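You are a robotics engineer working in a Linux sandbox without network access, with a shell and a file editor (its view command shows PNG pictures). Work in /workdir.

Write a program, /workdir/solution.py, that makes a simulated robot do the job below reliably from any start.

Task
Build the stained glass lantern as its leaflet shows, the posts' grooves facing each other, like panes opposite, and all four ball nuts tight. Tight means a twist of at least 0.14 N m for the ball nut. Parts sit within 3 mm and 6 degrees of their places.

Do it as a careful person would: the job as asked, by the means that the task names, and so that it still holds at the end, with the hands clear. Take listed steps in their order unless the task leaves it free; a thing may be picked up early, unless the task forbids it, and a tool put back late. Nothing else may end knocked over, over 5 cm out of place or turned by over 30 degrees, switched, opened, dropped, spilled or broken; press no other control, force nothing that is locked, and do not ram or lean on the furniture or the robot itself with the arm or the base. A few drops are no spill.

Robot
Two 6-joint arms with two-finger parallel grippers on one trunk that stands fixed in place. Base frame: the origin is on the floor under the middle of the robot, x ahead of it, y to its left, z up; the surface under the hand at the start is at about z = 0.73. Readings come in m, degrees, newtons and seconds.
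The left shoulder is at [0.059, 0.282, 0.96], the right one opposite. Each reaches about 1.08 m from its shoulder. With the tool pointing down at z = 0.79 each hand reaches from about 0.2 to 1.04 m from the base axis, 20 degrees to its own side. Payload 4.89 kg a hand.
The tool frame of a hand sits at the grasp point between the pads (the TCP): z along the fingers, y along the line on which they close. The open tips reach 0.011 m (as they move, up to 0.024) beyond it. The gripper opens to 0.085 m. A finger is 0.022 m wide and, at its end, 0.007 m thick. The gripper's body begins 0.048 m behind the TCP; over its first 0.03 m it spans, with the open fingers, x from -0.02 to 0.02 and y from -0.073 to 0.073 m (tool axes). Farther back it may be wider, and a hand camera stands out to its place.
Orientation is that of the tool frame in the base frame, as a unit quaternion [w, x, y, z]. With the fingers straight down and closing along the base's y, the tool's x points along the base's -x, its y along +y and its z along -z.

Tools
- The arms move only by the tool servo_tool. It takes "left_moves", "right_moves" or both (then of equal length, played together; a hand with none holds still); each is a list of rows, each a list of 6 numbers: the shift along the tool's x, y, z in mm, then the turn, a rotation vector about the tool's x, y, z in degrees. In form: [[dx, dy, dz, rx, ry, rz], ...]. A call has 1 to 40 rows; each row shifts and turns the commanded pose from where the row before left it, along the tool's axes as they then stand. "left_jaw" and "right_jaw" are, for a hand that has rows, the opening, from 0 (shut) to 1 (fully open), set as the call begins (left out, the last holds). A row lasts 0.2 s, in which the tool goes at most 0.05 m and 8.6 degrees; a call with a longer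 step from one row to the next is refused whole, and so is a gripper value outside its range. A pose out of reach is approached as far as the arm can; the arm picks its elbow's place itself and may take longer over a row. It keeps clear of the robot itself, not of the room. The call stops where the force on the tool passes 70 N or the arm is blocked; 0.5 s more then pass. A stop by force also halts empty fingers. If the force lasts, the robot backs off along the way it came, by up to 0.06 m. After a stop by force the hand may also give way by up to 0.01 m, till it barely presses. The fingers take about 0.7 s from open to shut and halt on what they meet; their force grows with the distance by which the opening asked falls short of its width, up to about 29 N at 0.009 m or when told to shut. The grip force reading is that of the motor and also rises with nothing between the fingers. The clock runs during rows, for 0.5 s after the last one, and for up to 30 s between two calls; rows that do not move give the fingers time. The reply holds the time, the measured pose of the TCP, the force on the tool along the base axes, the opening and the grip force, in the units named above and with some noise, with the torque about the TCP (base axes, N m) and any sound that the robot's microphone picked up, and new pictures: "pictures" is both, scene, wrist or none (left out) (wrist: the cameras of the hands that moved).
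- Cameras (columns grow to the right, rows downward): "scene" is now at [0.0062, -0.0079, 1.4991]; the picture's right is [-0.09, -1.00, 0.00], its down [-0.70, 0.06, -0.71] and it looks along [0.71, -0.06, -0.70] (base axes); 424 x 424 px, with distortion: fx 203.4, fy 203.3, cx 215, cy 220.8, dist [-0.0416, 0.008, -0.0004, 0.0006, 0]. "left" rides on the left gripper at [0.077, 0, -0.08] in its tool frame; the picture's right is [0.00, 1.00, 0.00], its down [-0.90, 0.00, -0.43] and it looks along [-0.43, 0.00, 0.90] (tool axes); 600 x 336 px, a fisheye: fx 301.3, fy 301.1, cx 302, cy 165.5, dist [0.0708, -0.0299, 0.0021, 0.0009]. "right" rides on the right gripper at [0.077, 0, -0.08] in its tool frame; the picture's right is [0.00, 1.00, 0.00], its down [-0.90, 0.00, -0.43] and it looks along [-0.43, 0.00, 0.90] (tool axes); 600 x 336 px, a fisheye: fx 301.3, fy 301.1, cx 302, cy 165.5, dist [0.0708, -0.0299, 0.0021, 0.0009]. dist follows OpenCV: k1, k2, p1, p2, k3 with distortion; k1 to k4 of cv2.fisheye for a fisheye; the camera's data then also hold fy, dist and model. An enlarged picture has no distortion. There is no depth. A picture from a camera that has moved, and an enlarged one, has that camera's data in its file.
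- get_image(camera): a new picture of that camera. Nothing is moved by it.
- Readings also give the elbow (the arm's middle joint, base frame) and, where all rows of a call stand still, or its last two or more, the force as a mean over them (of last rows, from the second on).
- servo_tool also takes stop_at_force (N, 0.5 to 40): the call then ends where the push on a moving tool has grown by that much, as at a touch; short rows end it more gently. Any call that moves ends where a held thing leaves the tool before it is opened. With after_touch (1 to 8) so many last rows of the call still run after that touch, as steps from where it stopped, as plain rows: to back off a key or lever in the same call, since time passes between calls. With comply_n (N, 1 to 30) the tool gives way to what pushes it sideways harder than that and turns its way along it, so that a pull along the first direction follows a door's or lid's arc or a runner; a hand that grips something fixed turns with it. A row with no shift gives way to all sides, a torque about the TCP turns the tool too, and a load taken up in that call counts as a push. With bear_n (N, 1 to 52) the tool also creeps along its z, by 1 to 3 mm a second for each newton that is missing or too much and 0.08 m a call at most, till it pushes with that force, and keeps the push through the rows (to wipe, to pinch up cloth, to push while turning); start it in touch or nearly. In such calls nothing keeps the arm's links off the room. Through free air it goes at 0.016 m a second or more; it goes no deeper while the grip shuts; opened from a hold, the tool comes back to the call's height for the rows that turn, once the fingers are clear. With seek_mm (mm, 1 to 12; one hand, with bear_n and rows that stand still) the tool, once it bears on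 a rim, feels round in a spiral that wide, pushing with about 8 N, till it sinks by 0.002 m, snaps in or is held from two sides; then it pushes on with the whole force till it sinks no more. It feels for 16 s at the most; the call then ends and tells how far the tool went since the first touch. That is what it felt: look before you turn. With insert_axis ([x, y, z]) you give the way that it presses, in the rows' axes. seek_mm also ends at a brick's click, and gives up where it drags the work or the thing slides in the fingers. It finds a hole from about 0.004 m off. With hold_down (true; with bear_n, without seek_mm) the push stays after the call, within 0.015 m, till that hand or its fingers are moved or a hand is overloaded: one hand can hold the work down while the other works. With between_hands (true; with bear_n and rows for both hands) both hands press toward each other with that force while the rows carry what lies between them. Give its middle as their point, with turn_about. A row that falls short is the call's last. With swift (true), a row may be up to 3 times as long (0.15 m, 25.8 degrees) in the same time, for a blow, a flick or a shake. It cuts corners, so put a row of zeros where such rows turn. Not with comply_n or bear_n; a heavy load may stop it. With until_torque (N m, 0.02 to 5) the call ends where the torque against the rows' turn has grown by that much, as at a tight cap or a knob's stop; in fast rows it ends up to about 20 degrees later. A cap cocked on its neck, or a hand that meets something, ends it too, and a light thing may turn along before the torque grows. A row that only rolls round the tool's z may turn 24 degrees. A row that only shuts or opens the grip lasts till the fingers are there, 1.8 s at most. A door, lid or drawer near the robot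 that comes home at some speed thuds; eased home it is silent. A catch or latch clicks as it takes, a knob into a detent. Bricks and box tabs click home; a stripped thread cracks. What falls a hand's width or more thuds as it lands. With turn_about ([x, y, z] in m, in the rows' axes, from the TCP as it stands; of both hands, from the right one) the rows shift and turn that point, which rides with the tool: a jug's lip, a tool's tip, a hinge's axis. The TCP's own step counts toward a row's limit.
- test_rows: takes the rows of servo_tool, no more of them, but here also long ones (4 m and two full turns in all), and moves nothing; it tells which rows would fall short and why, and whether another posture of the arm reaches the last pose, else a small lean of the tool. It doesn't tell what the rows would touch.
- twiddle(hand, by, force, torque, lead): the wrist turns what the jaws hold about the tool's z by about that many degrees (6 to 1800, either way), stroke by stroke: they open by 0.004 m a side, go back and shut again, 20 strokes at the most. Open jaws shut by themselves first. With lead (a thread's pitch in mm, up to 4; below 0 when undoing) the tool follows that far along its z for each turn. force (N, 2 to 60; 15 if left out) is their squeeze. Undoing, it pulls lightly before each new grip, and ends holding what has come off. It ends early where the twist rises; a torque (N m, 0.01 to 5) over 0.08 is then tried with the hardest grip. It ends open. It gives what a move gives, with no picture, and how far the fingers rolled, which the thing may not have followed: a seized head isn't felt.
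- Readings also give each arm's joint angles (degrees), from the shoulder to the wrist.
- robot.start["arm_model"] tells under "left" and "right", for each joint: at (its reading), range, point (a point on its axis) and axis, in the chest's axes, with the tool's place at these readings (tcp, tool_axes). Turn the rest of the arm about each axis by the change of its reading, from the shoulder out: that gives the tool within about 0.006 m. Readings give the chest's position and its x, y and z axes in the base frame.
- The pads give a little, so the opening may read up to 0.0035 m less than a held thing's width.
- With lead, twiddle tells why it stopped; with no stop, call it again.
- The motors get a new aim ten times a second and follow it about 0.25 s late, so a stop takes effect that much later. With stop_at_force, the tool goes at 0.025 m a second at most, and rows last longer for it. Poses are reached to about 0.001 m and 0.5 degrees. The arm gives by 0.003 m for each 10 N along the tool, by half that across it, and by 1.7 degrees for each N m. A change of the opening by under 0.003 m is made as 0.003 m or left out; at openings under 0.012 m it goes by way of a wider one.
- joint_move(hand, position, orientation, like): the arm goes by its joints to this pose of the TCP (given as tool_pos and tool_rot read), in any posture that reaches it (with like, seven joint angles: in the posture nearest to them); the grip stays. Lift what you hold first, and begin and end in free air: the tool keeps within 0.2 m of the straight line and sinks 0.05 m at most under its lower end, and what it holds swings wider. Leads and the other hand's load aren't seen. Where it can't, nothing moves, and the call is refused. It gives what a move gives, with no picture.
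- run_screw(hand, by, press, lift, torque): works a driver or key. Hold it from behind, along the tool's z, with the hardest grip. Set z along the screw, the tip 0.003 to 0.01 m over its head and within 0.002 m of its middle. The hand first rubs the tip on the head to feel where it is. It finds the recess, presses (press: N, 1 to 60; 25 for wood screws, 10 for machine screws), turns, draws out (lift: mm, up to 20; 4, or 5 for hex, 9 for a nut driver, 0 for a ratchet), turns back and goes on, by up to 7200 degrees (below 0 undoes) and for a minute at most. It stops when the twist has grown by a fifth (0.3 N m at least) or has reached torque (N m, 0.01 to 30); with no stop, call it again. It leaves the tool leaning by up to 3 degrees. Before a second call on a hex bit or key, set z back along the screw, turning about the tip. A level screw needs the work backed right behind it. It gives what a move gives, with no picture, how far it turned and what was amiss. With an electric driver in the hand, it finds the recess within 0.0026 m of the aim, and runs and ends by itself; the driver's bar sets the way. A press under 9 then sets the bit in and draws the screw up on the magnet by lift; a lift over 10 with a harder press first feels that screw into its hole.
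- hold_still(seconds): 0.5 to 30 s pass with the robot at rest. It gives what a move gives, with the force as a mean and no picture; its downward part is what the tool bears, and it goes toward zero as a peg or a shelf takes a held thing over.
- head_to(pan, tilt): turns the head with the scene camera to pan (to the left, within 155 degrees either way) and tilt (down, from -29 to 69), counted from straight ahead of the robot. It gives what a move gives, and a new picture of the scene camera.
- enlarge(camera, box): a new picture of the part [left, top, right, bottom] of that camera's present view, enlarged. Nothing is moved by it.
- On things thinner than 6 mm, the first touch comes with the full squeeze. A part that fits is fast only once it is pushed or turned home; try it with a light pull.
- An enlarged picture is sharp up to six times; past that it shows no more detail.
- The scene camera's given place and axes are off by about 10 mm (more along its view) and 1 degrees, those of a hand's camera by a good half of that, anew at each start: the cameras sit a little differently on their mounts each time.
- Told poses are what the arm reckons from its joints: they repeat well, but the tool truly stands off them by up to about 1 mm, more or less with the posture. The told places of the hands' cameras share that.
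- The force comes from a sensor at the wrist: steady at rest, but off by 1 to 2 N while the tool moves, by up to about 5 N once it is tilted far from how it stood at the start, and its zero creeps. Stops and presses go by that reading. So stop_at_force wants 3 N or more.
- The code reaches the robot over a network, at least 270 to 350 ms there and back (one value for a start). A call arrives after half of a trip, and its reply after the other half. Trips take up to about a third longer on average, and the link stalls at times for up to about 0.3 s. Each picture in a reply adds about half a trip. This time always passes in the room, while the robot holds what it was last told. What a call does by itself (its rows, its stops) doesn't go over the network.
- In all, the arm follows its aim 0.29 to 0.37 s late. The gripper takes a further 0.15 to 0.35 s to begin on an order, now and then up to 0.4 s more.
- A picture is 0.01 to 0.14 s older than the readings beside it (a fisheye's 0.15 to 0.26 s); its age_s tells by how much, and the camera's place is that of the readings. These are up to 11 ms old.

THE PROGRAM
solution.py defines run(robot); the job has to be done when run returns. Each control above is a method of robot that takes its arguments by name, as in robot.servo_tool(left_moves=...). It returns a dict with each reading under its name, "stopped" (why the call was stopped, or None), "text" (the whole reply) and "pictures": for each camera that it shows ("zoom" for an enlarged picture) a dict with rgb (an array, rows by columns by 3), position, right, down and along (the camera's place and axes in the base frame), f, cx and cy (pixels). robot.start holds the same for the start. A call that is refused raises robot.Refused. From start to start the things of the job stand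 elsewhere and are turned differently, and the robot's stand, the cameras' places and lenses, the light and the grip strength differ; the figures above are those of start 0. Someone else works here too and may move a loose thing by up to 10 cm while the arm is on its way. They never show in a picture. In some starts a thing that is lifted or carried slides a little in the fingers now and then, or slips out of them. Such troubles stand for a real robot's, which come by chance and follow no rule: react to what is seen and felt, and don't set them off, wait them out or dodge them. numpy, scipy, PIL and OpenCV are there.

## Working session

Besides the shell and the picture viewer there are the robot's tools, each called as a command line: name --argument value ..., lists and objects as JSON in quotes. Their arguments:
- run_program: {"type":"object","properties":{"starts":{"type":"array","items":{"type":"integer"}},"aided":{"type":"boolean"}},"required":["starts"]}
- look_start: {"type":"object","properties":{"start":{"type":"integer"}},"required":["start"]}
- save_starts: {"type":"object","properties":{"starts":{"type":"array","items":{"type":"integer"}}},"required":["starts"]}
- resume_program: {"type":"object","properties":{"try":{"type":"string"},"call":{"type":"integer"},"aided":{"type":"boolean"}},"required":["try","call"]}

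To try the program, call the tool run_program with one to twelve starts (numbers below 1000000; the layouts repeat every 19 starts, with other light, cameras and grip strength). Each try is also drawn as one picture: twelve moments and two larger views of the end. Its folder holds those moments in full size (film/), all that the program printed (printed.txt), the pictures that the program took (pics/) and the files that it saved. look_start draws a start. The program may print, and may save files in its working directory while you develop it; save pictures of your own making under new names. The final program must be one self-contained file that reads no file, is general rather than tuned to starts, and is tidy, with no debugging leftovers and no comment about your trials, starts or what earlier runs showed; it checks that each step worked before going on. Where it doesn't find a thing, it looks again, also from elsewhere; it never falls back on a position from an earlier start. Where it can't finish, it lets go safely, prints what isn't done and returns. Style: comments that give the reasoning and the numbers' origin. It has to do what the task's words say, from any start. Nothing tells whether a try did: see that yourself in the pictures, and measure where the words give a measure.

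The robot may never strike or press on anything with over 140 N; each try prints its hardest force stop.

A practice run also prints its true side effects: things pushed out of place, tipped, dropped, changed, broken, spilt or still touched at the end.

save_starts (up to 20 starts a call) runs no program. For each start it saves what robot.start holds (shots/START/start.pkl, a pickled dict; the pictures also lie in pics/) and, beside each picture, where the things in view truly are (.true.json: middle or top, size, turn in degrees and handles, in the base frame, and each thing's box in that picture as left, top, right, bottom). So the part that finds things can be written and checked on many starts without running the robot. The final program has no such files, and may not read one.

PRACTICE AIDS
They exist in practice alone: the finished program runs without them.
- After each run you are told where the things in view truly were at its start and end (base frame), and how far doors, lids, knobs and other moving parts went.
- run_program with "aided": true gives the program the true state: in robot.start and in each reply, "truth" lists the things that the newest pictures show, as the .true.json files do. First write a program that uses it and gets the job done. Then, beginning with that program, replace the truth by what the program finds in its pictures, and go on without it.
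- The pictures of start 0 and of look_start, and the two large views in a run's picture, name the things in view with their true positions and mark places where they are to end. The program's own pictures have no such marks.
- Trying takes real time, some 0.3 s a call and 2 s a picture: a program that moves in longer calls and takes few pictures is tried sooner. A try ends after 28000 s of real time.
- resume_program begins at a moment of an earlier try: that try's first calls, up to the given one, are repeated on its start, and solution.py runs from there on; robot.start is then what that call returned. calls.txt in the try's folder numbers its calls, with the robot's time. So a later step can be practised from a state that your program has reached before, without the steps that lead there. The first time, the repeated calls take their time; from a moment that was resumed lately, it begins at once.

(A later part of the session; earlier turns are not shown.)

View /workdir/view/a.jpg

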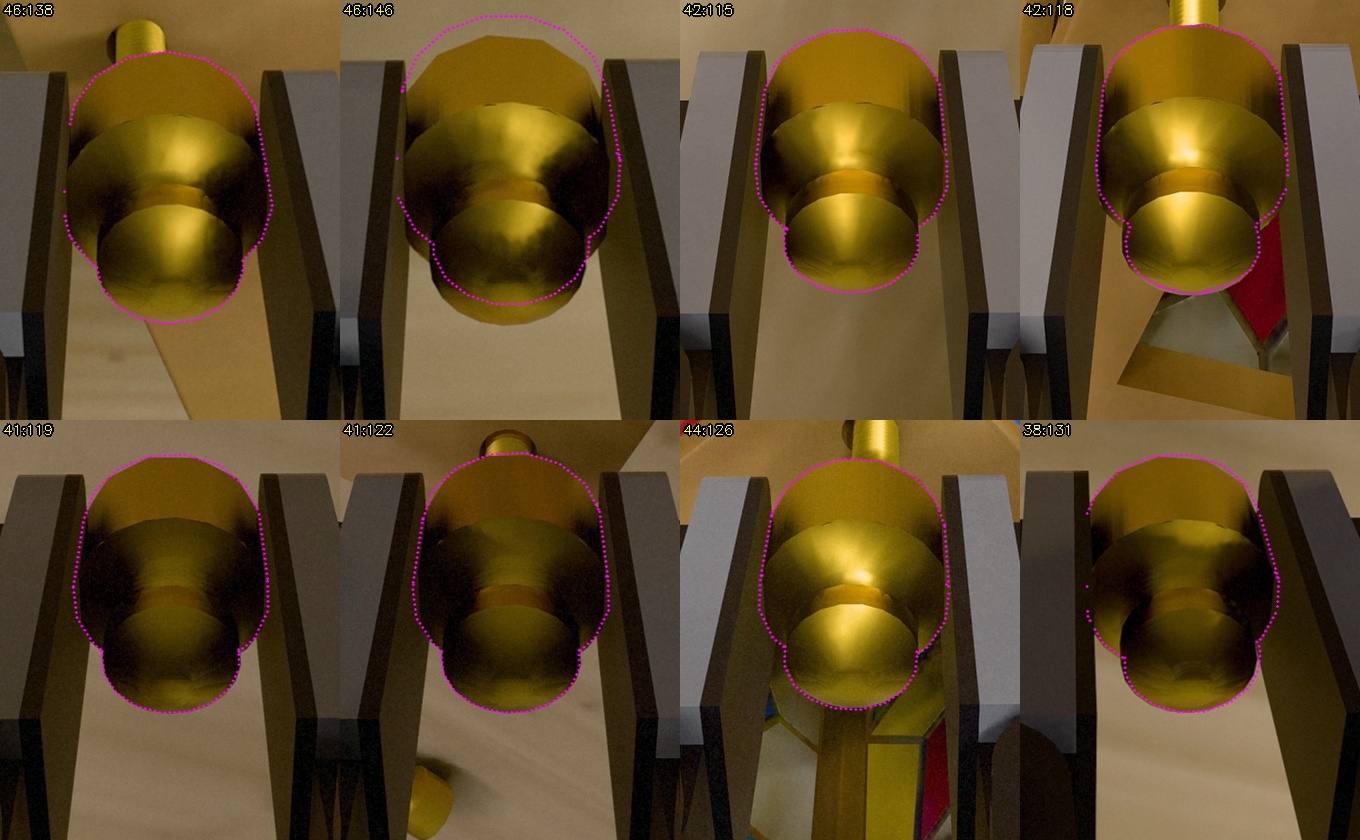

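```bash
cd /workdir && awk '/##### nut/{f=1} f' runs/019_start41/log.txt | grep -E "held nut|TROUBLE|lantern|sink|close_on" | cut -c1-100 | sed -n 3,17p; echo; awk '/##### nut/{f=1} f' runs/019_start42/log.txt | grep -E "held nut|TROUBLE|lantern|sink|on_rod|spot" | cut -c1-120 | sed -n 9,44p
```

```text
 close_on #582 nut 1 tool [ 604.1 -276.7  756.1] yaw 108.14 tilt 179.42 held [ 0.29  0.   -0.11] F [
 held nut 1 q 0.71 [-0.44  0.07  0.26] [ 0.04 -0.36 -0.02] open 19.6
 lantern q 0.84 [ 0.29  0.04 -0.42] [-0.24  0.37  0.2 ]
 held nut 1 q 0.70 [ 0.07  0.05 -0.04] [-0.14 -0.08  0.01] open 19.6
 held nut 1 q 0.72 [ 0.06  0.06 -0.06] [-0.15  0.03 -0.01] open 19.6
 lantern q 0.85 [-0.22 -0.12 -0.59] [-0.06  0.05 -0.09]
 sink #605 to 1.0 [ 0.08  0.58 10.38] [ 0.08 -0.3  -0.1 ] F [-0.2 -0.3  0.6] T [ 70. -90.   0.] open
 sink #617 to 1.0 [-0.71 -0.84 10.27] [ 0.08 -0.3  -0.1 ] F [ 0.  -0.1  0.1] T [ 20. -50.  10.] open
 sink #627 to 1.0 [ 0.81 -0.7   9.46] [ 0.08 -0.3  -0.1 ] F [-0.1 -0.2 -0.7] T [ 70. -30.   0.] open
 held nut 1 q 0.70 [-0.18 -0.08  0.04] [ 0.17 -0.31  0.02] open 19.6
 held nut 1 q 0.80 [-1.12 -0.08  2.97] [0.08 7.05 0.01] open 19.6
 lantern q 0.84 [-0.01 -0.2   0.2 ] [-0.03  0.08  0.08]
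 sink #641 to 1.0 [-0.99  0.92  6.78] [ 0.14  0.07 -0.18] F [-0.3 -0.1  0.4] T [ 40. -80.  10.] open
 sink #656 to 1.0 [-0.32 -0.39  6.87] [0.01 0.09 0.32] F [0.  0.1 0.5] T [  0. -30.  30.] open 19.6 
 sink #663 to 1.0 [0.06 1.03 6.78] [ 0.03  0.19 -0.19] F [-0.2  0.   0.6] T [ 50. -20.  20.] open 19

 sink #585 to 1.0 [ 0.26 -1.37  7.62] [-0.34 -0.24 -0.26] F [0.4 0.1 0.9] T [  0.  40. -20.] open 19.5 STOP
 on_rod [-0.1  -0.09]
 sink #596 to 1.0 [1.67 0.38 3.34] [-0.09 -0.27 -0.25] F [ 0.4 -0.3  0.7] T [ 20.  30. -10.] open 19.5 STOP
 on_rod [-3.23 -0.36]
 held nut 1 q 0.74 [-0.03 -0.04  0.68] [ 0.16  4.66 -0.19] open 19.5
 held nut 1 q 0.71 [ 0.   -0.04  0.02] [-0.17  0.1   0.02] open 19.5
 lantern q 0.90 [ 0.01  0.04 -0.01] [-0.01 -0.02 -0.04]
 sink #615 to 1.0 [-0.92  0.33  7.25] [-0.06  0.25  0.1 ] F [1.  0.2 0.7] T [-10. 110. -20.] open 19.5 STOP
 on_rod [0.15 0.02]
 sink #624 to 1.0 [ 0.26 -0.78  7.34] [-0.06  0.25  0.1 ] F [ 0.5 -0.2  0.5] T [10. 80.  0.] open 19.5 STOP
 on_rod [-0.22 -0.38]
 sink #639 to 1.0 [0.28 0.32 7.35] [-0.06  0.25  0.1 ] F [0.9 0.3 0.5] T [-50. 140. -20.] open 19.5 STOP
 on_rod [-0.12  0.21]
 held nut 1 q 0.69 [-0.08  0.02  0.14] [ 0.12  0.01 -0.05] open 19.5
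 held nut 1 q 0.75 [ 0.02 -0.02 -0.03] [ 0.01  0.05 -0.04] open 19.5
 lantern q 0.90 [-0.15  0.09  0.06] [-0.   -0.01  0.01]
 sink #658 to 1.0 [-0.61 -0.34  6.98] [ 0.24 -0.31  0.11] F [0.2 0.3 1. ] T [-20.  20. -20.] open 19.5 STOP
 on_rod [0.08 0.03]
 sink #673 to 1.0 [2.28 0.62 3.88] [ 0.3  -0.21  0.12] F [ 3.1 -1.1  0.3] T [ 10.  50. -10.] open 19.5 STOP
 on_rod [-4.02 -4.04]
 sink #688 to 1.0 [-0.1   1.34  7.22] [-0.12  0.2   0.17] F [ 0.4 -0.3  0.9] T [30. 90.  0.] open 19.5 STOP
 on_rod [-0.6  -0.45]
 held nut 1 q 0.69 [-0.33 -0.02  0.05] [-0.04 -0.24  0.04] open 19.5
TROUBLE nut 1 the nut 1 has slid too far in the fingers [563.2 -19.5 922.9] yaw 105.54 tilt 170.93
 held nut 1 q 0.76 [-0.49  0.12 -0.07] [-0.26 -0.52  0.1 ] open 19.5
 lantern q 0.86 [ 0.12  0.11 -0.  ] [-0.06 -0.07  0.21]
 held nut 1 q 0.78 [ 0.16  0.02 -0.16] [-0.05  0.17  0.05] open 19.5
 held nut 1 q 0.76 [-0.03  0.01  0.02] [-0.    0.05 -0.03] open 19.5
 lantern q 0.87 [-0.08 -0.41  0.35] [ 0.01 -0.03 -0.03]
 sink #732 to 1.0 [-0.16  0.14  5.53] [-0.1  -0.15  0.05] F [0.1 0.  0.9] T [10.  0. 10.] open 19.5 STOP
 on_rod [-3.17 -0.54]
 sink #745 to 1.0 [-1.29 -1.97 11.93] [0.12 0.15 0.21] F [-2.1  2.7 -4.2] T [ 50. 130. -10.] open 19.2 STOP
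 sink #757 to 1.0 [-0.2  -0.33 13.43] [0.01 0.18 0.21] F [-3.2  4.  -2.2] T [ 50. 120.  10.] open 19.2 STOP
 held nut 1 q 0.70 [0.53 0.   1.32] [ 0.21  0.57 -0.09] open 19.2
 held nut 1 q 0.68 [0.02 0.06 0.24] [0.03 0.08 0.03] open 19.2
 lantern q 0.55 [-1.02 -0.78  5.37] [ 0.21  0.07 -0.02]
```

```bash
cd /workdir; wc src/*.py; cat src/j_job.py
```

```text
   154    643   4624 src/a_geom.py
    92    879   5092 src/b_parts.py
   145   1044   8000 src/c_vision.py
   110    724   5062 src/d_arm.py
   210   1407  11388 src/e_hand.py
   159   1212   9236 src/f_survey.py
   325   2929  19734 src/g_kinds.py
   221   1434  12093 src/h_scene.py
   195   1336  11338 src/i_handling.py
   378   2462  19711 src/j_job.py
    19     78    782 src/k_run.py
  2008  14148 107060 total

# ---------------------------------------------------------------- building the lantern

TIGHT = 0.2             # N m: the 0.14 that the task asks for, and a margin for the sensor


def turns(seat, step):
    return [seat @ spin(Z, yaw) for yaw in range(0, 360, step)]


def corner(k, z):
    """The k-th rod, turned so that +x and +y point to its two neighbours."""
    return spin(Z, 90 * k) @ shift(-ROD_AT, -ROD_AT, z)


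# For each kind: its seats in the frame of the base; how far over its seat it meets what guides it; and the
# step by which to feel for the mouth of those guides, which is about the play that it has in them.
Fitting = namedtuple('Fitting', 'seats entry feel')
FITTINGS = {
    'dish': Fitting(turns(shift(z=PLATE), 15), RING, 0.6),
    'light': Fitting(turns(shift(z=PLATE + 2.2), 15), 9.1, 1.0),
    'post': Fitting([corner(k, PLATE) for k in range(4)], ROD_TOP - PLATE, 1.5),
    'pane': Fitting([T for k in range(4) for T in turns(spin(Z, 90 * k) @ shift(0, -ROD_AT, PLATE), 180)], POST_H, 0.9),
    'frame': Fitting(turns(shift(z=FRAME_Z), 90), ROD_TOP - FRAME_Z, 1.0),
    'nut': Fitting([T for k in range(4) for T in turns(corner(k, NUT_Z), 20)], ROD_TOP - NUT_Z, 0.9),
    'roof': Fitting(turns(shift(z=NUT_Z - ROOF_PLUG), 90), ROOF_PLUG, 1.0),
}


def release_height(part, width):
    """How far over its seat a part is let go, where the fingers cannot follow it all the way down."""
    return 2.5 if part.type == 'light' else 28 if part.type == 'pane' and width > PANE_T else 0


def hover(part, seat):
    """The height over its seat at which a part is clear of the rods and nuts."""
    return (NUT_Z + 25 if part.type == 'roof' else ROD_TOP) - seat[2, 3] + 14


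class Builder(Handler):

    def seats(self, part):
        """The seats that are still free for a part. A pane goes opposite its like, and beside the others."""
        built = [p for p in self.parts if p.type == part.type and p.seat is not None]
        seats = [T for T in FITTINGS[part.type].seats if all(norm(at(T) - at(p.seat)) > 20 for p in built)]
        if part.type == 'pane' and built:
            # Tulip panes are mostly yellow and red, diamond panes white and blue.
            tulips = sorted(self.panes, key=lambda p: np.nanmean(p.colours[..., 1]))[2:]
            like = (part in tulips) == (built[0] in tulips)
            seats = [T for T in seats if (abs(T[:3, 0] @ built[0].seat[:3, 0]) > 0.5) == like]
        return seats

    def seat_room(self, hand, part, seat, grasp):
        """The gap round the hand on the way from over the rods down to a seat."""
        T = self.base.pose @ seat @ grasp.pose
        gap = hand.clearance(shift(z=hover(part, seat)) @ T, grasp.width, (part.name,), EMPTY)
        return gap if gap < 0 else min(gap, self.fingers_room(hand, part, shift(z=release_height(part, grasp.width)) @ T, grasp))

    def fits(self, hand, part, grasp):
        return any(self.seat_room(hand, part, seat, grasp) > 1.5 for seat in self.seats(part))

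    def choose_seat(self, hand, part):
        grasp = part.grasp()
        scored = []
        for seat in self.seats(part):
            gap, T = self.seat_room(hand, part, seat, grasp), self.base.pose @ seat @ grasp.pose
            if gap > 0.5:
                beside = hand.clearance(shift(z=15) @ T, part.kind.wide(part.width), (), EMPTY)
                scored.append((hand.effort(T) / 25 - min(gap, 4) - 0.3 * min(beside, 14), len(scored), seat))
        if not scored:
            raise Trouble(f'the {part.name} cannot be brought to its place as it is held')
        return min(scored)[2]

    def fetch(self, hand, part):
        """Gets a part into the hand in a way that lets it be built in; from an awkward place by way of a free one."""
        for _ in range(5):
            far = [0 if part.pose is None else norm((at(part.pose) - h.arm.foot)[:2]) for h in (hand, hand.other)]
            if far[0] > max(far[1], 880):
                self.fetch_for(hand, part)
            self.locate(self.use(hand), part)
            grasps = part.kind.grasps if tilt_of(part.pose) < 45 else []
            if part.type == 'pane' and tilt_of(part.pose) > 5:
                # With the camera on the side of the pane's top, both its foot and the lantern stay in view.
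                grasps = [g for g in leaning_grasps(part) if g.pose[2, 3] > PANE_H - 25 and g.pose[2, 0] > -0.2]
            grasp = self.choose_grasp(hand, part, [g for g in grasps if self.fits(hand, part, g)])
            if grasp:
                return self.take(hand, part, grasp)
            if not self.bring_out(hand, part) and not self.shove(hand, part):
                self.fetch_for(hand, part)
        raise Trouble(f'the {part.name} does not come to lie well')

    def fetch_for(self, hand, part):
        """Has the other hand bring a part to where this one can take it."""
        self.locate(self.use(hand.other), part)
        if not self.bring_out(hand.other, part) and not self.shove(hand.other, part):
            raise Trouble(f'neither hand can get at the {part.name}')

    def see_lantern(self, hand):
        """Measures the lantern from where the hand is; says whether it is about where it was."""
        picture = hand.picture_of(self.base.outline(), 1.15)
        T, quality = fit_pose([picture], self.lantern(), self.base.pose, (2, 2, 1, 0.15, 0.15, 1), (24, 12, 6, 3),
                              others=self.around(self.base))
        if quality > 0.5:
            self.lay(self.base, T)
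        return quality > 0.5

    def over(self, part, seat, height):
        """The tool pose that puts the held part at a height over its seat."""
        return self.base.pose @ shift(z=height) @ seat @ inv(part.held)

    def height(self, hand, part, seat):
        return (inv(self.base.pose @ seat) @ hand.pose @ part.held)[2, 3]

    def line_up(self, hand, part):
        """Brings the held part over a free seat, and returns that."""
        for _ in range(3):
            seat = self.choose_seat(hand, part)
            hand.travel(self.over(part, seat, hover(part, seat)), rest=3)
            if self.see_lantern(hand):
                return seat
            self.locate(hand, self.base)
        raise Trouble('the lantern is not where it was seen')

    def aim(self, hand, part, seat):
        """Lowers the held part to just over the mouth of its guides. Part and lantern are measured
        from the same pose of the hand, so what the arm and the camera's mount are off by cancels out."""
        self.check_held(hand, part)
        if self.seat_room(hand, part, seat, part.grasp()) < 0 or part.type == 'nut' and abs(part.held[0, 3]) > 2:
            raise Trouble(f'the {part.name} has slid too far in the fingers')
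        poses = between(hand.pose, self.over(part, seat, hover(part, seat)), 10, 4)
        if hand.play(poses + between(poses[-1], self.over(part, seat, FITTINGS[part.type].entry + 7), 8, 4)):
            raise Trouble(f'the {part.name} met something over the lantern')
        hand.rest()
        if part.width != PANE_T:        # so near its groove, a pane's end does not stand out
            self.check_held(hand, part)
        self.see_lantern(hand)

    def withdraw(self, hand, part, seat):
        """Draws the part straight up out of its guides, with less force than would lift the lantern."""
        way = hover(part, seat) - self.height(hand, part, seat)
        hand.move(self.base.pose[:3, 2] * max(way, 0), 4, rest=2, stop_at_force=8)

    def sink(self, hand, part, seat, height, step, force=TOUCH):
        """Lowers the part to a height over its seat; says whether it got there without a push.
        The tool strays by half a degree, so every 20 mm the part's foot is set back on its line and its lean
        is taken out. The line yields to a push from the side by what the arm gives, 0.15 mm a newton."""
        up, line, calm = self.base.pose[:3, 2], at(hand.pose @ part.held), hand.force
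        for _ in range(10):
            way, foot = self.height(hand, part, seat) - height, at(hand.pose @ part.held)
            if way < 0.7:
                break
            push = (hand.force - calm) * [1, 1, 0]
            line = line + 0.15 * push * (norm(push) > 1.2)
            aside = np.cross(up, np.cross(line + 0.15 * push - foot, up))
            lean = rotvec(self.over(part, seat, 0) @ inv(hand.pose))
            goal = pose(foot + 0.7 * aside - min(way, 20) * up, rot(0.7 * lean * (norm(lean) > 0.25))) @ shift(*-foot) @ hand.pose
            if hand.line(goal, step, rest=1, stop_at_force=force) or norm(hand.force - calm) > force + 1:
                return False
        return True

    def on_rod(self, hand):
        """Whether the held nut has the rod in its mouth: then it is held from both sides, while on the rod's end it glides.
        It has some 0.4 mm of play, and the arm gives 0.15 mm a newton."""
        middle, forces = hand.pose, []
        for side in (1, -1):
            hand.line(middle @ shift(x=1.2 * side), 1.2, rest=3)
            forces.append(hand.force @ middle[:3, 0])
        firm = forces[1] - forces[0] > 3
        log(' on_rod', np.array(forces))
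        hand.line(middle @ shift(x=0.15 * np.mean(forces) * firm), 1.2, rest=1)
        return firm

    def enter(self, hand, part, seat):
        """Feels for the mouth of the guides, on widening rings round the place that the pictures gave.
        The arm stops a third of a second late, so it is slow wherever the part may meet an edge."""
        _, entry, feel = FITTINGS[part.type]
        end, rim = release_height(part, part.width), entry - 1
        for n in range(19):
            aside = shift(*rot(Z * 137.5 * n) @ X * feel * ((n > 0) + (n > 6)))
            hand.settle(aside @ self.over(part, seat, max(rim, entry) + 2.5), at(part.held), 0.25)
            free = self.sink(hand, part, seat, 1 if part.type == 'nut' else max(entry - 6, end or -3), 0.5)
            height = self.height(hand, part, seat)
            if part.type == 'nut':          # its thread begins 3 to 4 mm in
                if height < entry - 1 and self.on_rod(hand):
                    return
            elif free or height < rim - np.clip(entry / 3 - 0.2, 0.7, 3) - (n > 0):
                return
            rim = max(rim, height)
            hand.move((0, 0, max(rim, entry) + 2 - height), 2, rest=1)
            if n % 3 == 2 or free:          # the bumps may have turned it in the fingers
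                self.withdraw(hand, part, seat)
                self.aim(hand, part, seat)
        raise Trouble(f'the {part.name} does not go in')

    def push_home(self, hand, part, seat):
        """Pushes harder where the part binds, but not while it pushes sideways: 6 N up there tip the lantern."""
        end, calm = release_height(part, part.width), hand.force
        for force in (6, 9, 13, 17):
            if self.sink(hand, part, seat, end + 5, 2.5, force):
                self.sink(hand, part, seat, end or -4, 0.5)
            if self.height(hand, part, seat) < end + 3:
                return
            if norm((hand.force - calm)[:2]) > 4:
                break
        raise Trouble(f'the {part.name} sticks on its way down')

    def screw_down(self, hand, part):
        """Turns a nut till the wrist feels it tight, and says whether it does. The thread is an M6, with a lead of 1 mm."""
        part.pose, part.held = hand.pose @ part.held, None
        hand.carry()
        for _ in range(5):
            hand.read(self.robot.twiddle(hand=hand.side, by=1080, force=15, torque=TIGHT, lead=1.0))
            log(' twiddle', '%.1f %d' % (hand.pose[2, 3], hand.arm.joints(hand.pose)[5]), [l for l in hand.text.split('\n') if not l.startswith(('left_', 'right_', 'chest', 'head', 'time'))])
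            if 'torque asked for' in (hand.stopped or ''):
                return True
            if hand.opening < 5:
                break
        return False

    def sits(self, hand, part, seat):
        """Whether the pictures show the part in this seat: first from where the hand is, then from two sides."""
        for attempt in range(3):
            if attempt:
                hand.look(apply(self.base.pose @ seat, part.kind.middle), 260, hand.yaw() + 90, 12, hand.opening)
            if not self.see_lantern(hand):
                continue
            T = self.base.pose @ seat
            found, quality = follow(part, hand.picture_of(part.outline(T, 8)), T, (0.7, 0.7, 1.5, 1, 1, 1.5),
                                    others=self.lantern().placed(self.base.pose))
            log(' sits', part.name, 'q %.2f' % quality, at(inv(T) @ found), rotvec(inv(T) @ found))
            if quality > 0.5 and norm((at(found) - at(T)) * [1, 1, 0.6]) < 3 and tilt_of(inv(T) @ found) < 4:
                return True
        return False

    def insert(self, hand, part):
        """Puts the held part into a seat, and lets go."""
        seat, home = self.line_up(hand, part), True
        try:
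            self.aim(hand, part, seat)
            self.enter(hand, part, seat)
            if FITTINGS[part.type].entry > 10:
                self.push_home(hand, part, seat)
        except Lost:                # it may well have fallen into its seat
            if part.type == 'nut':
                raise
        except Trouble:
            self.withdraw(hand, part, seat)
            raise
        if part.type == 'nut':
            home = self.screw_down(hand, part)
            hand.rest(opening=part.kind.wide(part.width))
        else:
            self.let_go(hand, part)
        hand.move((0, 0, 45), 8, rest=2)
        if not home or not self.sits(hand, part, seat):
            self.lay(part, self.base.pose @ seat)
            raise Trouble(f'the {part.name} is not in its seat')
        part.seat = seat
        self.lay(part, self.base.pose @ seat)

    def empty_hand(self):
        """Sets down whatever is still held."""
        hand = self.active
        for part in [p for p in self.parts if p.held is not None]:
            try:
                if hand.opening > max(part.width - 5.5, 2):
                    return self.set_down(hand, part)
            except Lost:
                pass
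            home = part.pose
            self.let_go(hand, part)
            hand.move((0, 0, 45))
            part.astray = part.lost = True
            if norm((at(part.pose) - at(home))[:2]) < 20:       # it may have dropped straight back
                self.lay(part, home)
                part.lost = False

    def leave(self):
        """Takes the hand away. What it could not set down anywhere, it lets go of just over the table."""
        hand = self.active
        for part in [p for p in self.parts if p.held is not None]:
            hand.move((0, 0, hand.table - lowest(hand.pose, hand.load)), 5, stop_at_force=TOUCH)
            self.let_go(hand, part)
            hand.move((0, 0, 60))
        hand.park()

    def attempt(self, part):
        """One try at building a part in."""
        self.empty_hand()
        for pane in self.panes if part.type == 'pane' else ():
            if pane.colours is None:
                self.locate(self.use(self.left), pane)
        hands = (self.left, self.right) if part.type in ('post', 'pane') else (self.right, self.left)
        for hand in hands:
            if any(self.fits(hand, part, grasp) for grasp in part.kind.grasps):
                self.fetch(hand, part)
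                return self.insert(hand, part)
        raise Trouble(f'neither hand has room at the place of the {part.name}')

    def build_in(self, parts):
        """Builds in like parts. One that has failed twice waits for the others, which may be in its way."""
        failures = {part: 0 for part in parts}
        while failures:
            part = min(failures, key=lambda p: failures[p] // 2)
            if failures[part] == 7:
                raise Trouble(f'the {part.name} could not be built in')
            try:
                log('#####', part.name)
                self.attempt(part)
                del failures[part]
                save_state(self, part.name)
            except Trouble as trouble:
                print(f'{part.name}: {trouble}')
                log('TROUBLE', part.name, trouble, pp(self.active.pose))
                failures[part] += 1

    # ---- the base

    def in_reach(self, T):
        """Whether the lantern can be built with its base at T: the left hand, on whose side the panes stand, reaches
        all their seats, one hand or the other each rod, and a hand's camera can swing round each nut."""
        def reaches(hand, part, seat):
            return any(hand.arm.allowed(hand.arm.joints(T @ shift(z=hover(part, seat)) @ seat @ grasp.pose), 6)
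                       for grasp in part.kind.grasps)
        swing = np.array([(*apply(corner(k, NUT_Z + 117) @ spin(Z, yaw), 85 * X), 25) for k in range(4) for yaw in range(0, 360, 30)])
        return (all(reaches(self.left, self.panes[0], seat) for seat in FITTINGS['pane'].seats)
                and all(any(reaches(h, self.posts[0], seat) for h in (self.left, self.right)) for seat in FITTINGS['post'].seats)
                and self.room.gaps(moved_balls(T, swing)).min() > 5)

    def clear_site(self, parts):
        """Sets those of these parts in the open that lie within a hand's width of the base."""
        for part in parts:
            if part.pose is not None and np.abs(apply(inv(self.base.pose), at(part.pose))[:2]).max() < 66 + 110:
                try:
                    self.locate(self.use(self.right), part)
                    self.bring_out(self.right, part)
                except Trouble as trouble:
                    print(f'{part.name}: {trouble}')
                    self.empty_hand()

    def slide_base(self):
        """Slides the base toward the robot: as little as will do, on a free way."""
        base = self.base
        hand = self.use(min((self.left, self.right), key=lambda h: norm(at(base.pose) - h.arm.foot)))
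        self.locate(hand, base)

        def gap(way):
            return self.room.gaps(moved_balls(shift(*way) @ base.pose, base.kind.balls), ('table', base.name)).min()
        ways = [rot(Z * angle) @ X * -far for far in range(10, 150, 5) for angle in sorted(range(-70, 71, 10), key=abs)]
        way = next((w for w in ways if self.in_reach(shift(*w - 8 * unit(w)) @ base.pose)
                    and all(gap(w * k) > min(gap(w * 0) - 1, 15) for k in (0.25, 0.5, 0.75, 1))), None)
        if way is None:
            return self.clear_site([p for p in (self.dish, self.light, self.roof, *self.nuts) if p.pose[0, 3] < base.pose[0, 3]])
        # Drawn by the rod that leads, it does not swing round.
        grasp = self.choose_grasp(hand, base, [g._replace(cost=-(base.pose[:3, :3] @ at(g.pose)) @ unit(way) / 5)
                                               for g in base.kind.grasps])
        if grasp is None:
            raise Trouble('the hand cannot get at a rod')
        self.close_on(hand, base, grasp)
        hand.move(way, 3, rest=2, stop_at_force=20)
        log(' slid', way, F(hand))
        self.let_go(hand, base)
        self.lay(base, base.pose)
        hand.move((0, 0, 60), 8)
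        self.locate(hand, base)

    def make_ready(self):
        """Brings the base within reach, and the nuts away from it: once the lantern stands, it hides them and bars the hand."""
        self.clear_site(self.nuts)
        for _ in range(5):
            if self.in_reach(self.base.pose):
                return
            try:
                self.slide_base()
            except Trouble as trouble:
                print(f'base: {trouble}')
        if not self.in_reach(self.base.pose):
            raise Trouble('the base cannot be brought within reach')
```

```bash
cd /workdir; cat src/i_handling.py src/k_run.py
```

```text
# ---------------------------------------------------------------- taking parts and setting them down

TOUCH = 4.0             # N: a push that the wrist sensor tells from its own 1 to 2 N of error
EMPTY = np.zeros((0, 4))


class Handler(Bench):

    def fingers_room(self, hand, part, T, grasp):
        """The gap round a hand that shuts on a part at the tool pose T, or opens and leaves it.
        It is taken a little way back, as the finger tips are meant to come close to what lies under them."""
        gaps = [hand.clearance(T @ shift(z=-min(grasp.spare, 4)), grasp.width, (part.name,), EMPTY)]
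        for back in (min(grasp.spare, 4), 20, 45):
            if gaps[-1] > 0:
                gaps.append(hand.clearance(T @ shift(z=-back), part.kind.wide(grasp.width), (part.name,), EMPTY))
        return min(gaps)

    def choose_grasp(self, hand, part, grasps):
        """The best of these grasps, or None. Room of up to 4 mm counts most, then a short way."""
        scored = []
        for grasp in grasps:
            T, wide = part.pose @ grasp.pose, part.kind.wide(grasp.width)
            gap = self.fingers_room(hand, part, T, grasp)
            if gap > 1.5 and hand.clearance(shift(z=40) @ T, grasp.width, (part.name,)) > 1.5:
                beside = hand.clearance(T, wide, (part.name, 'table', 'tray', 'rack'))
                tried = sum(norm(at(T) - at(M)) < 12 and abs(T[:3, 1] @ M[:3, 1]) > 0.992 for M in part.missed)
                scored.append((grasp.cost + 12 * tried - 2 * min(gap, 4) - 0.3 * min(beside, 12) + hand.effort(T) / 25,
                               len(scored), grasp))
        for _, _, grasp in sorted(scored)[:8]:
            if hand.route(part.pose @ grasp.pose @ shift(z=-45), part.kind.wide(grasp.width)):
                return grasp
        return None

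    def close_on(self, hand, part, grasp):
        """Goes to a part, sees that it is still there, and shuts the fingers on it."""
        wide = part.kind.wide(grasp.width)
        hand.travel(part.pose @ grasp.pose @ shift(z=-45), wide, 3)
        picture = hand.picture_of(part.outline(margin=6))
        T, quality = follow(part, picture, part.pose, (1, 1, 0.3, 0.3, 0.3, 0.7), others=self.around(part))
        if quality < 0.4:
            raise Trouble(f'the {part.name} is no longer where it was')
        goal = T @ grasp.pose
        hand.line(goal @ shift(z=-24), 10, rest=2, stop_at_force=8)
        if not hand.stopped:
            hand.settle(goal @ shift(z=-24), (0, 0, 20), 0.4, 5)
            hand.line(hand.pose @ shift(z=(inv(hand.pose) @ goal)[2, 3]), 1.5, rest=2, stop_at_force=TOUCH)
        short = (inv(hand.pose) @ goal)[2, 3]
        log(' short', '%.1f' % short, grasp[1:], hand.stopped is not None)
        part.missed.append(goal)
        if hand.stopped and short > grasp.spare:
            hand.line(hand.pose @ shift(z=short - 45), 10)
            raise Trouble(f'the fingers met something at the {part.name}')
        if hand.stopped or short > 0.8:
            hand.line(hand.pose @ shift(z=-0.7 if hand.stopped else short - 0.3), rest=1)
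        hand.rest(opening=0)
        # The pads give, so the opening reads up to 3.5 mm short.
        if not -4.5 < hand.opening - grasp.width < 2.5:
            hand.rest(opening=wide)
            hand.line(hand.pose @ shift(z=-45), 15)
            raise Trouble(f'the fingers missed the {part.name}')
        miss = at(inv(hand.pose) @ goal)
        part.held = part.taken = shift(miss[0], 0, miss[2]) @ inv(grasp.pose)
        part.width, part.missed = grasp.width, []

    def centre(self, hand, part):
        """Takes a standing nut again a quarter turn on. Each pinch pushes it onto the fingers' midline,
        so after two its place between them is known better than from any picture."""
        first, wide = hand.pose, part.kind.wide(part.width)
        for turn in (90, -90):
            if all(hand.clearance(first @ shift(z=-2) @ spin(Z, turn * k), wide, (part.name,)) > 0.5 for k in np.linspace(0, 1, 7)):
                hand.rest(opening=wide)
                hand.line(first @ spin(Z, turn), turn=8.5, rest=2)
                hand.rest(opening=0)
                drift = at(inv(hand.pose) @ first)
                part.held = part.taken = pose((drift[0], 0, drift[2] + part.held[2, 3]), part.held)
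                return

    def take(self, hand, part, grasp):
        self.close_on(hand, part, grasp)
        if part.type == 'nut' and tilt_of(hand.pose @ part.held) < 2 and tilt_of(hand.pose) > 178:
            self.centre(hand, part)
        self.room.remove(part.name)
        hand.carry(part)
        hand.move((0, 0, 40), 5, rest=2)
        for _ in range(4):          # from within the lantern it has to come straight up all the way
            if self.room.gaps(moved_balls(hand.pose, hand.load)).min() < 1:
                hand.move((0, 0, 30), 5, rest=2)
        self.check_held(hand, part)

    def check_held(self, hand, part):
        """Measures how the part sits in the fingers now. A poor picture changes nothing."""
        if hand.opening < max(part.width - 5.5, 2):
            raise Lost('the fingers are empty')
        hand.carry()
        held, quality = measure_held(part, hand.picture_of(part.outline(hand.pose @ part.held, 6)))
        part.held = held if quality > 0.35 else part.held
        hand.carry(part)

    def let_go(self, hand, part):
        part.pose, part.held = hand.pose @ part.held, None
        hand.carry()
        hand.rest(opening=part.kind.wide(part.width))

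    def free_spots(self, hand, radius):
        """Places on the bare table that both hands reach with ease; roomy ones near this hand first."""
        view = self.overview
        bare = cv2.medianBlur((view.layer('bare', 0)[0] > 0.5).astype(np.uint8), 7)
        room = cv2.distanceTransform(bare, cv2.DIST_L2, 5)[::12, ::12].ravel() * view.step
        spots = np.c_[view.grid[::12, ::12].reshape(-1, 2), np.full(len(room), hand.table)]
        room = np.minimum(room + 15, self.room.gaps(np.c_[spots + 8 * Z, np.zeros(len(room))], ('table',))) - radius
        open_air = self.room.gaps(np.c_[spots + 200 * Z, np.zeros(len(room))], ('table',))
        reach = np.array([np.linalg.norm((spots - h.arm.foot)[:, :2], axis=1) for h in (hand, hand.other)])
        cost = (np.linalg.norm(spots - at(hand.pose), axis=1) / 10 - np.minimum(room, 60) - np.minimum(open_air, 250) / 2
                + np.maximum(reach[1] - 740, 0) / 4)
        apart = np.min([np.linalg.norm((spots - at(h.parking))[:, :2], axis=1) for h in (hand, hand.other)], axis=0)
        return [spots[k] for k in np.argsort(cost + np.maximum(280 - apart, 0)) if room[k] > 25 and 340 < reach[0, k] < 740]

    def set_down(self, hand, part):
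        """Sets the held part on a free place of the table, upright if the grasp lets it.
        If there is none, or if it is a pane out of its slot, it goes back to where it was taken."""
        grasp = part.grasp()
        for tilt, landing in landings(part.kind, grasp) if part.width != PANE_T else ():
            landing = shift(*-apply(landing, part.kind.middle) * [1, 1, 0]) @ landing
            for spot in self.free_spots(hand, np.linalg.norm(part.outline(landing)[:, :2], axis=1).max())[:60:3]:
                poses = [flat(spot, yaw) @ landing @ grasp.pose for yaw in range(0, 360, 20)]
                poses = [T for T in poses if self.fingers_room(hand, part, T, grasp) > 3
                         and hand.clearance(shift(z=25) @ T) > 15 and hand.arm.allowed(hand.arm.joints(T), 8)]
                for T in sorted(poses, key=hand.effort)[:3]:
                    if hand.route(shift(z=25) @ T):
                        self.lower(hand, part, T)
                        return self.note_landing(hand, part, tilt)
        home = part.pose
        self.lower(hand, part, home @ grasp.pose)
        self.lay(part, home)

    def lower(self, hand, part, T):
        """Takes the held part to the tool pose T, the last millimetres by feel, and lets go."""
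        hand.travel(shift(z=25) @ T)
        if not hand.move((0, 0, -20), 3, stop_at_force=TOUCH):
            hand.move((0, 0, -8), 0.5, stop_at_force=3)
        self.let_go(hand, part)
        hand.line(hand.pose @ shift(z=-45), 10)

    def note_landing(self, hand, part, tilt):
        if tilt <= part.kind.rocks:
            part.pose = pose((*apply(part.pose, part.kind.middle)[:2], hand.table), levelled(part.pose, part.kind, Z))
        part.astray = True
        self.lay(part, part.pose)

    def bring_out(self, hand, part):
        """Takes a part in any way that it can be taken and sets it down in the open; says whether it could."""
        for _ in range(1 + (part.type == 'post' and tilt_of(part.pose) > 45)):
            grasps = []
            for grasp in leaning_grasps(part):
                tilt, T = next(landings(part.kind, grasp), (None, None))
                if tilt is not None and (part.type != 'pane' or grasp.width > PANE_T):
                    cost = tilt / 7 + 15 * (tilt > part.kind.rocks) + max(135 - tilt_of(T @ grasp.pose), 0) / 10
                    grasps.append(grasp._replace(cost=grasp.cost + cost))
            grasp = self.choose_grasp(hand, part, grasps)
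            if grasp:
                self.take(hand, part, grasp)
                self.set_down(hand, part)
                return True
            if part.type == 'post':         # its two ends are alike
                part.pose = part.pose @ shift(z=POST_H) @ spin(unit((1, 1, 0)), 180)
        return False

    def shove(self, hand, part):
        """Pushes a low part that the fingers cannot get round toward the open with their shut tips; says whether it could."""
        middle, body = apply(part.pose, part.kind.middle), apply(part.pose, part.kind.shape.vertices)
        balls = moved_balls(part.pose, part.kind.balls * [1, 1, 1, 0.7])
        options = []
        for angle in range(0, 360, 15):
            way = rot(Z * angle) @ X
            gaps = [self.room.gaps(moved_balls(shift(*way * far + 2 * Z), balls), ('table', part.name)).min() for far in range(0, 46, 9)]
            if min(gaps) < min(gaps[0], 3) - 1:
                continue
            for tips in (body[:, 2].min() + 2, middle[2] + 2, body[:, 2].max() - 4):
                for yaw in range(0, 360, 90):
                    behind = ((middle - body) @ way).max() + (9 if yaw % 180 else 13) + 3
                    start = hand_pose((*(middle - behind * way)[:2], tips + tip_z(0)), angle + yaw)
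                    if all(hand.clearance(shift(*way * far + up * Z) @ start, 0, (part.name,)) > 1.5
                           for far, up in ((0, 0), (0, 30), (15, 0), (30, 0), (48, 0), (48, 30))):
                        options.append((hand.effort(start) / 10 + abs(tips - middle[2]) - min(gaps[-1], 40), len(options), start, way))
        for _, _, start, way in sorted(options)[:8]:
            if hand.route(shift(z=30) @ start):
                hand.travel(shift(z=30) @ start, 0, 4)
                if not hand.line(start, 3, stop_at_force=TOUCH):
                    hand.move(48 * way, 4, rest=1, stop_at_force=2 * TOUCH)
                hand.move(30 * Z - 3 * way)
                self.lay(part, shift(*way * max((at(hand.pose) - at(start)) @ way, 0)) @ part.pose)
                part.astray = True
                return True
        return False


def run(robot):
    builder = Builder(robot)
    try:
        builder.survey()
        builder.make_ready()
        # The leaflet's order.
        for parts in ([builder.dish], [builder.light], builder.posts, builder.panes, [builder.frame], builder.nuts, [builder.roof]):
            builder.build_in(parts)
    except (Trouble, robot.Refused) as trouble:
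        print(f'Stopped: {trouble}.')
    for step in (builder.empty_hand, builder.leave):
        try:
            step()
        except (Trouble, robot.Refused) as trouble:
            print(f'While leaving: {trouble}.')
    missing = [part.name for part in builder.parts[1:] if part.seat is None]
    print('Not built in: ' + ', '.join(missing) + '.' if missing else 'The lantern is built, and all four nuts are tight.')
```

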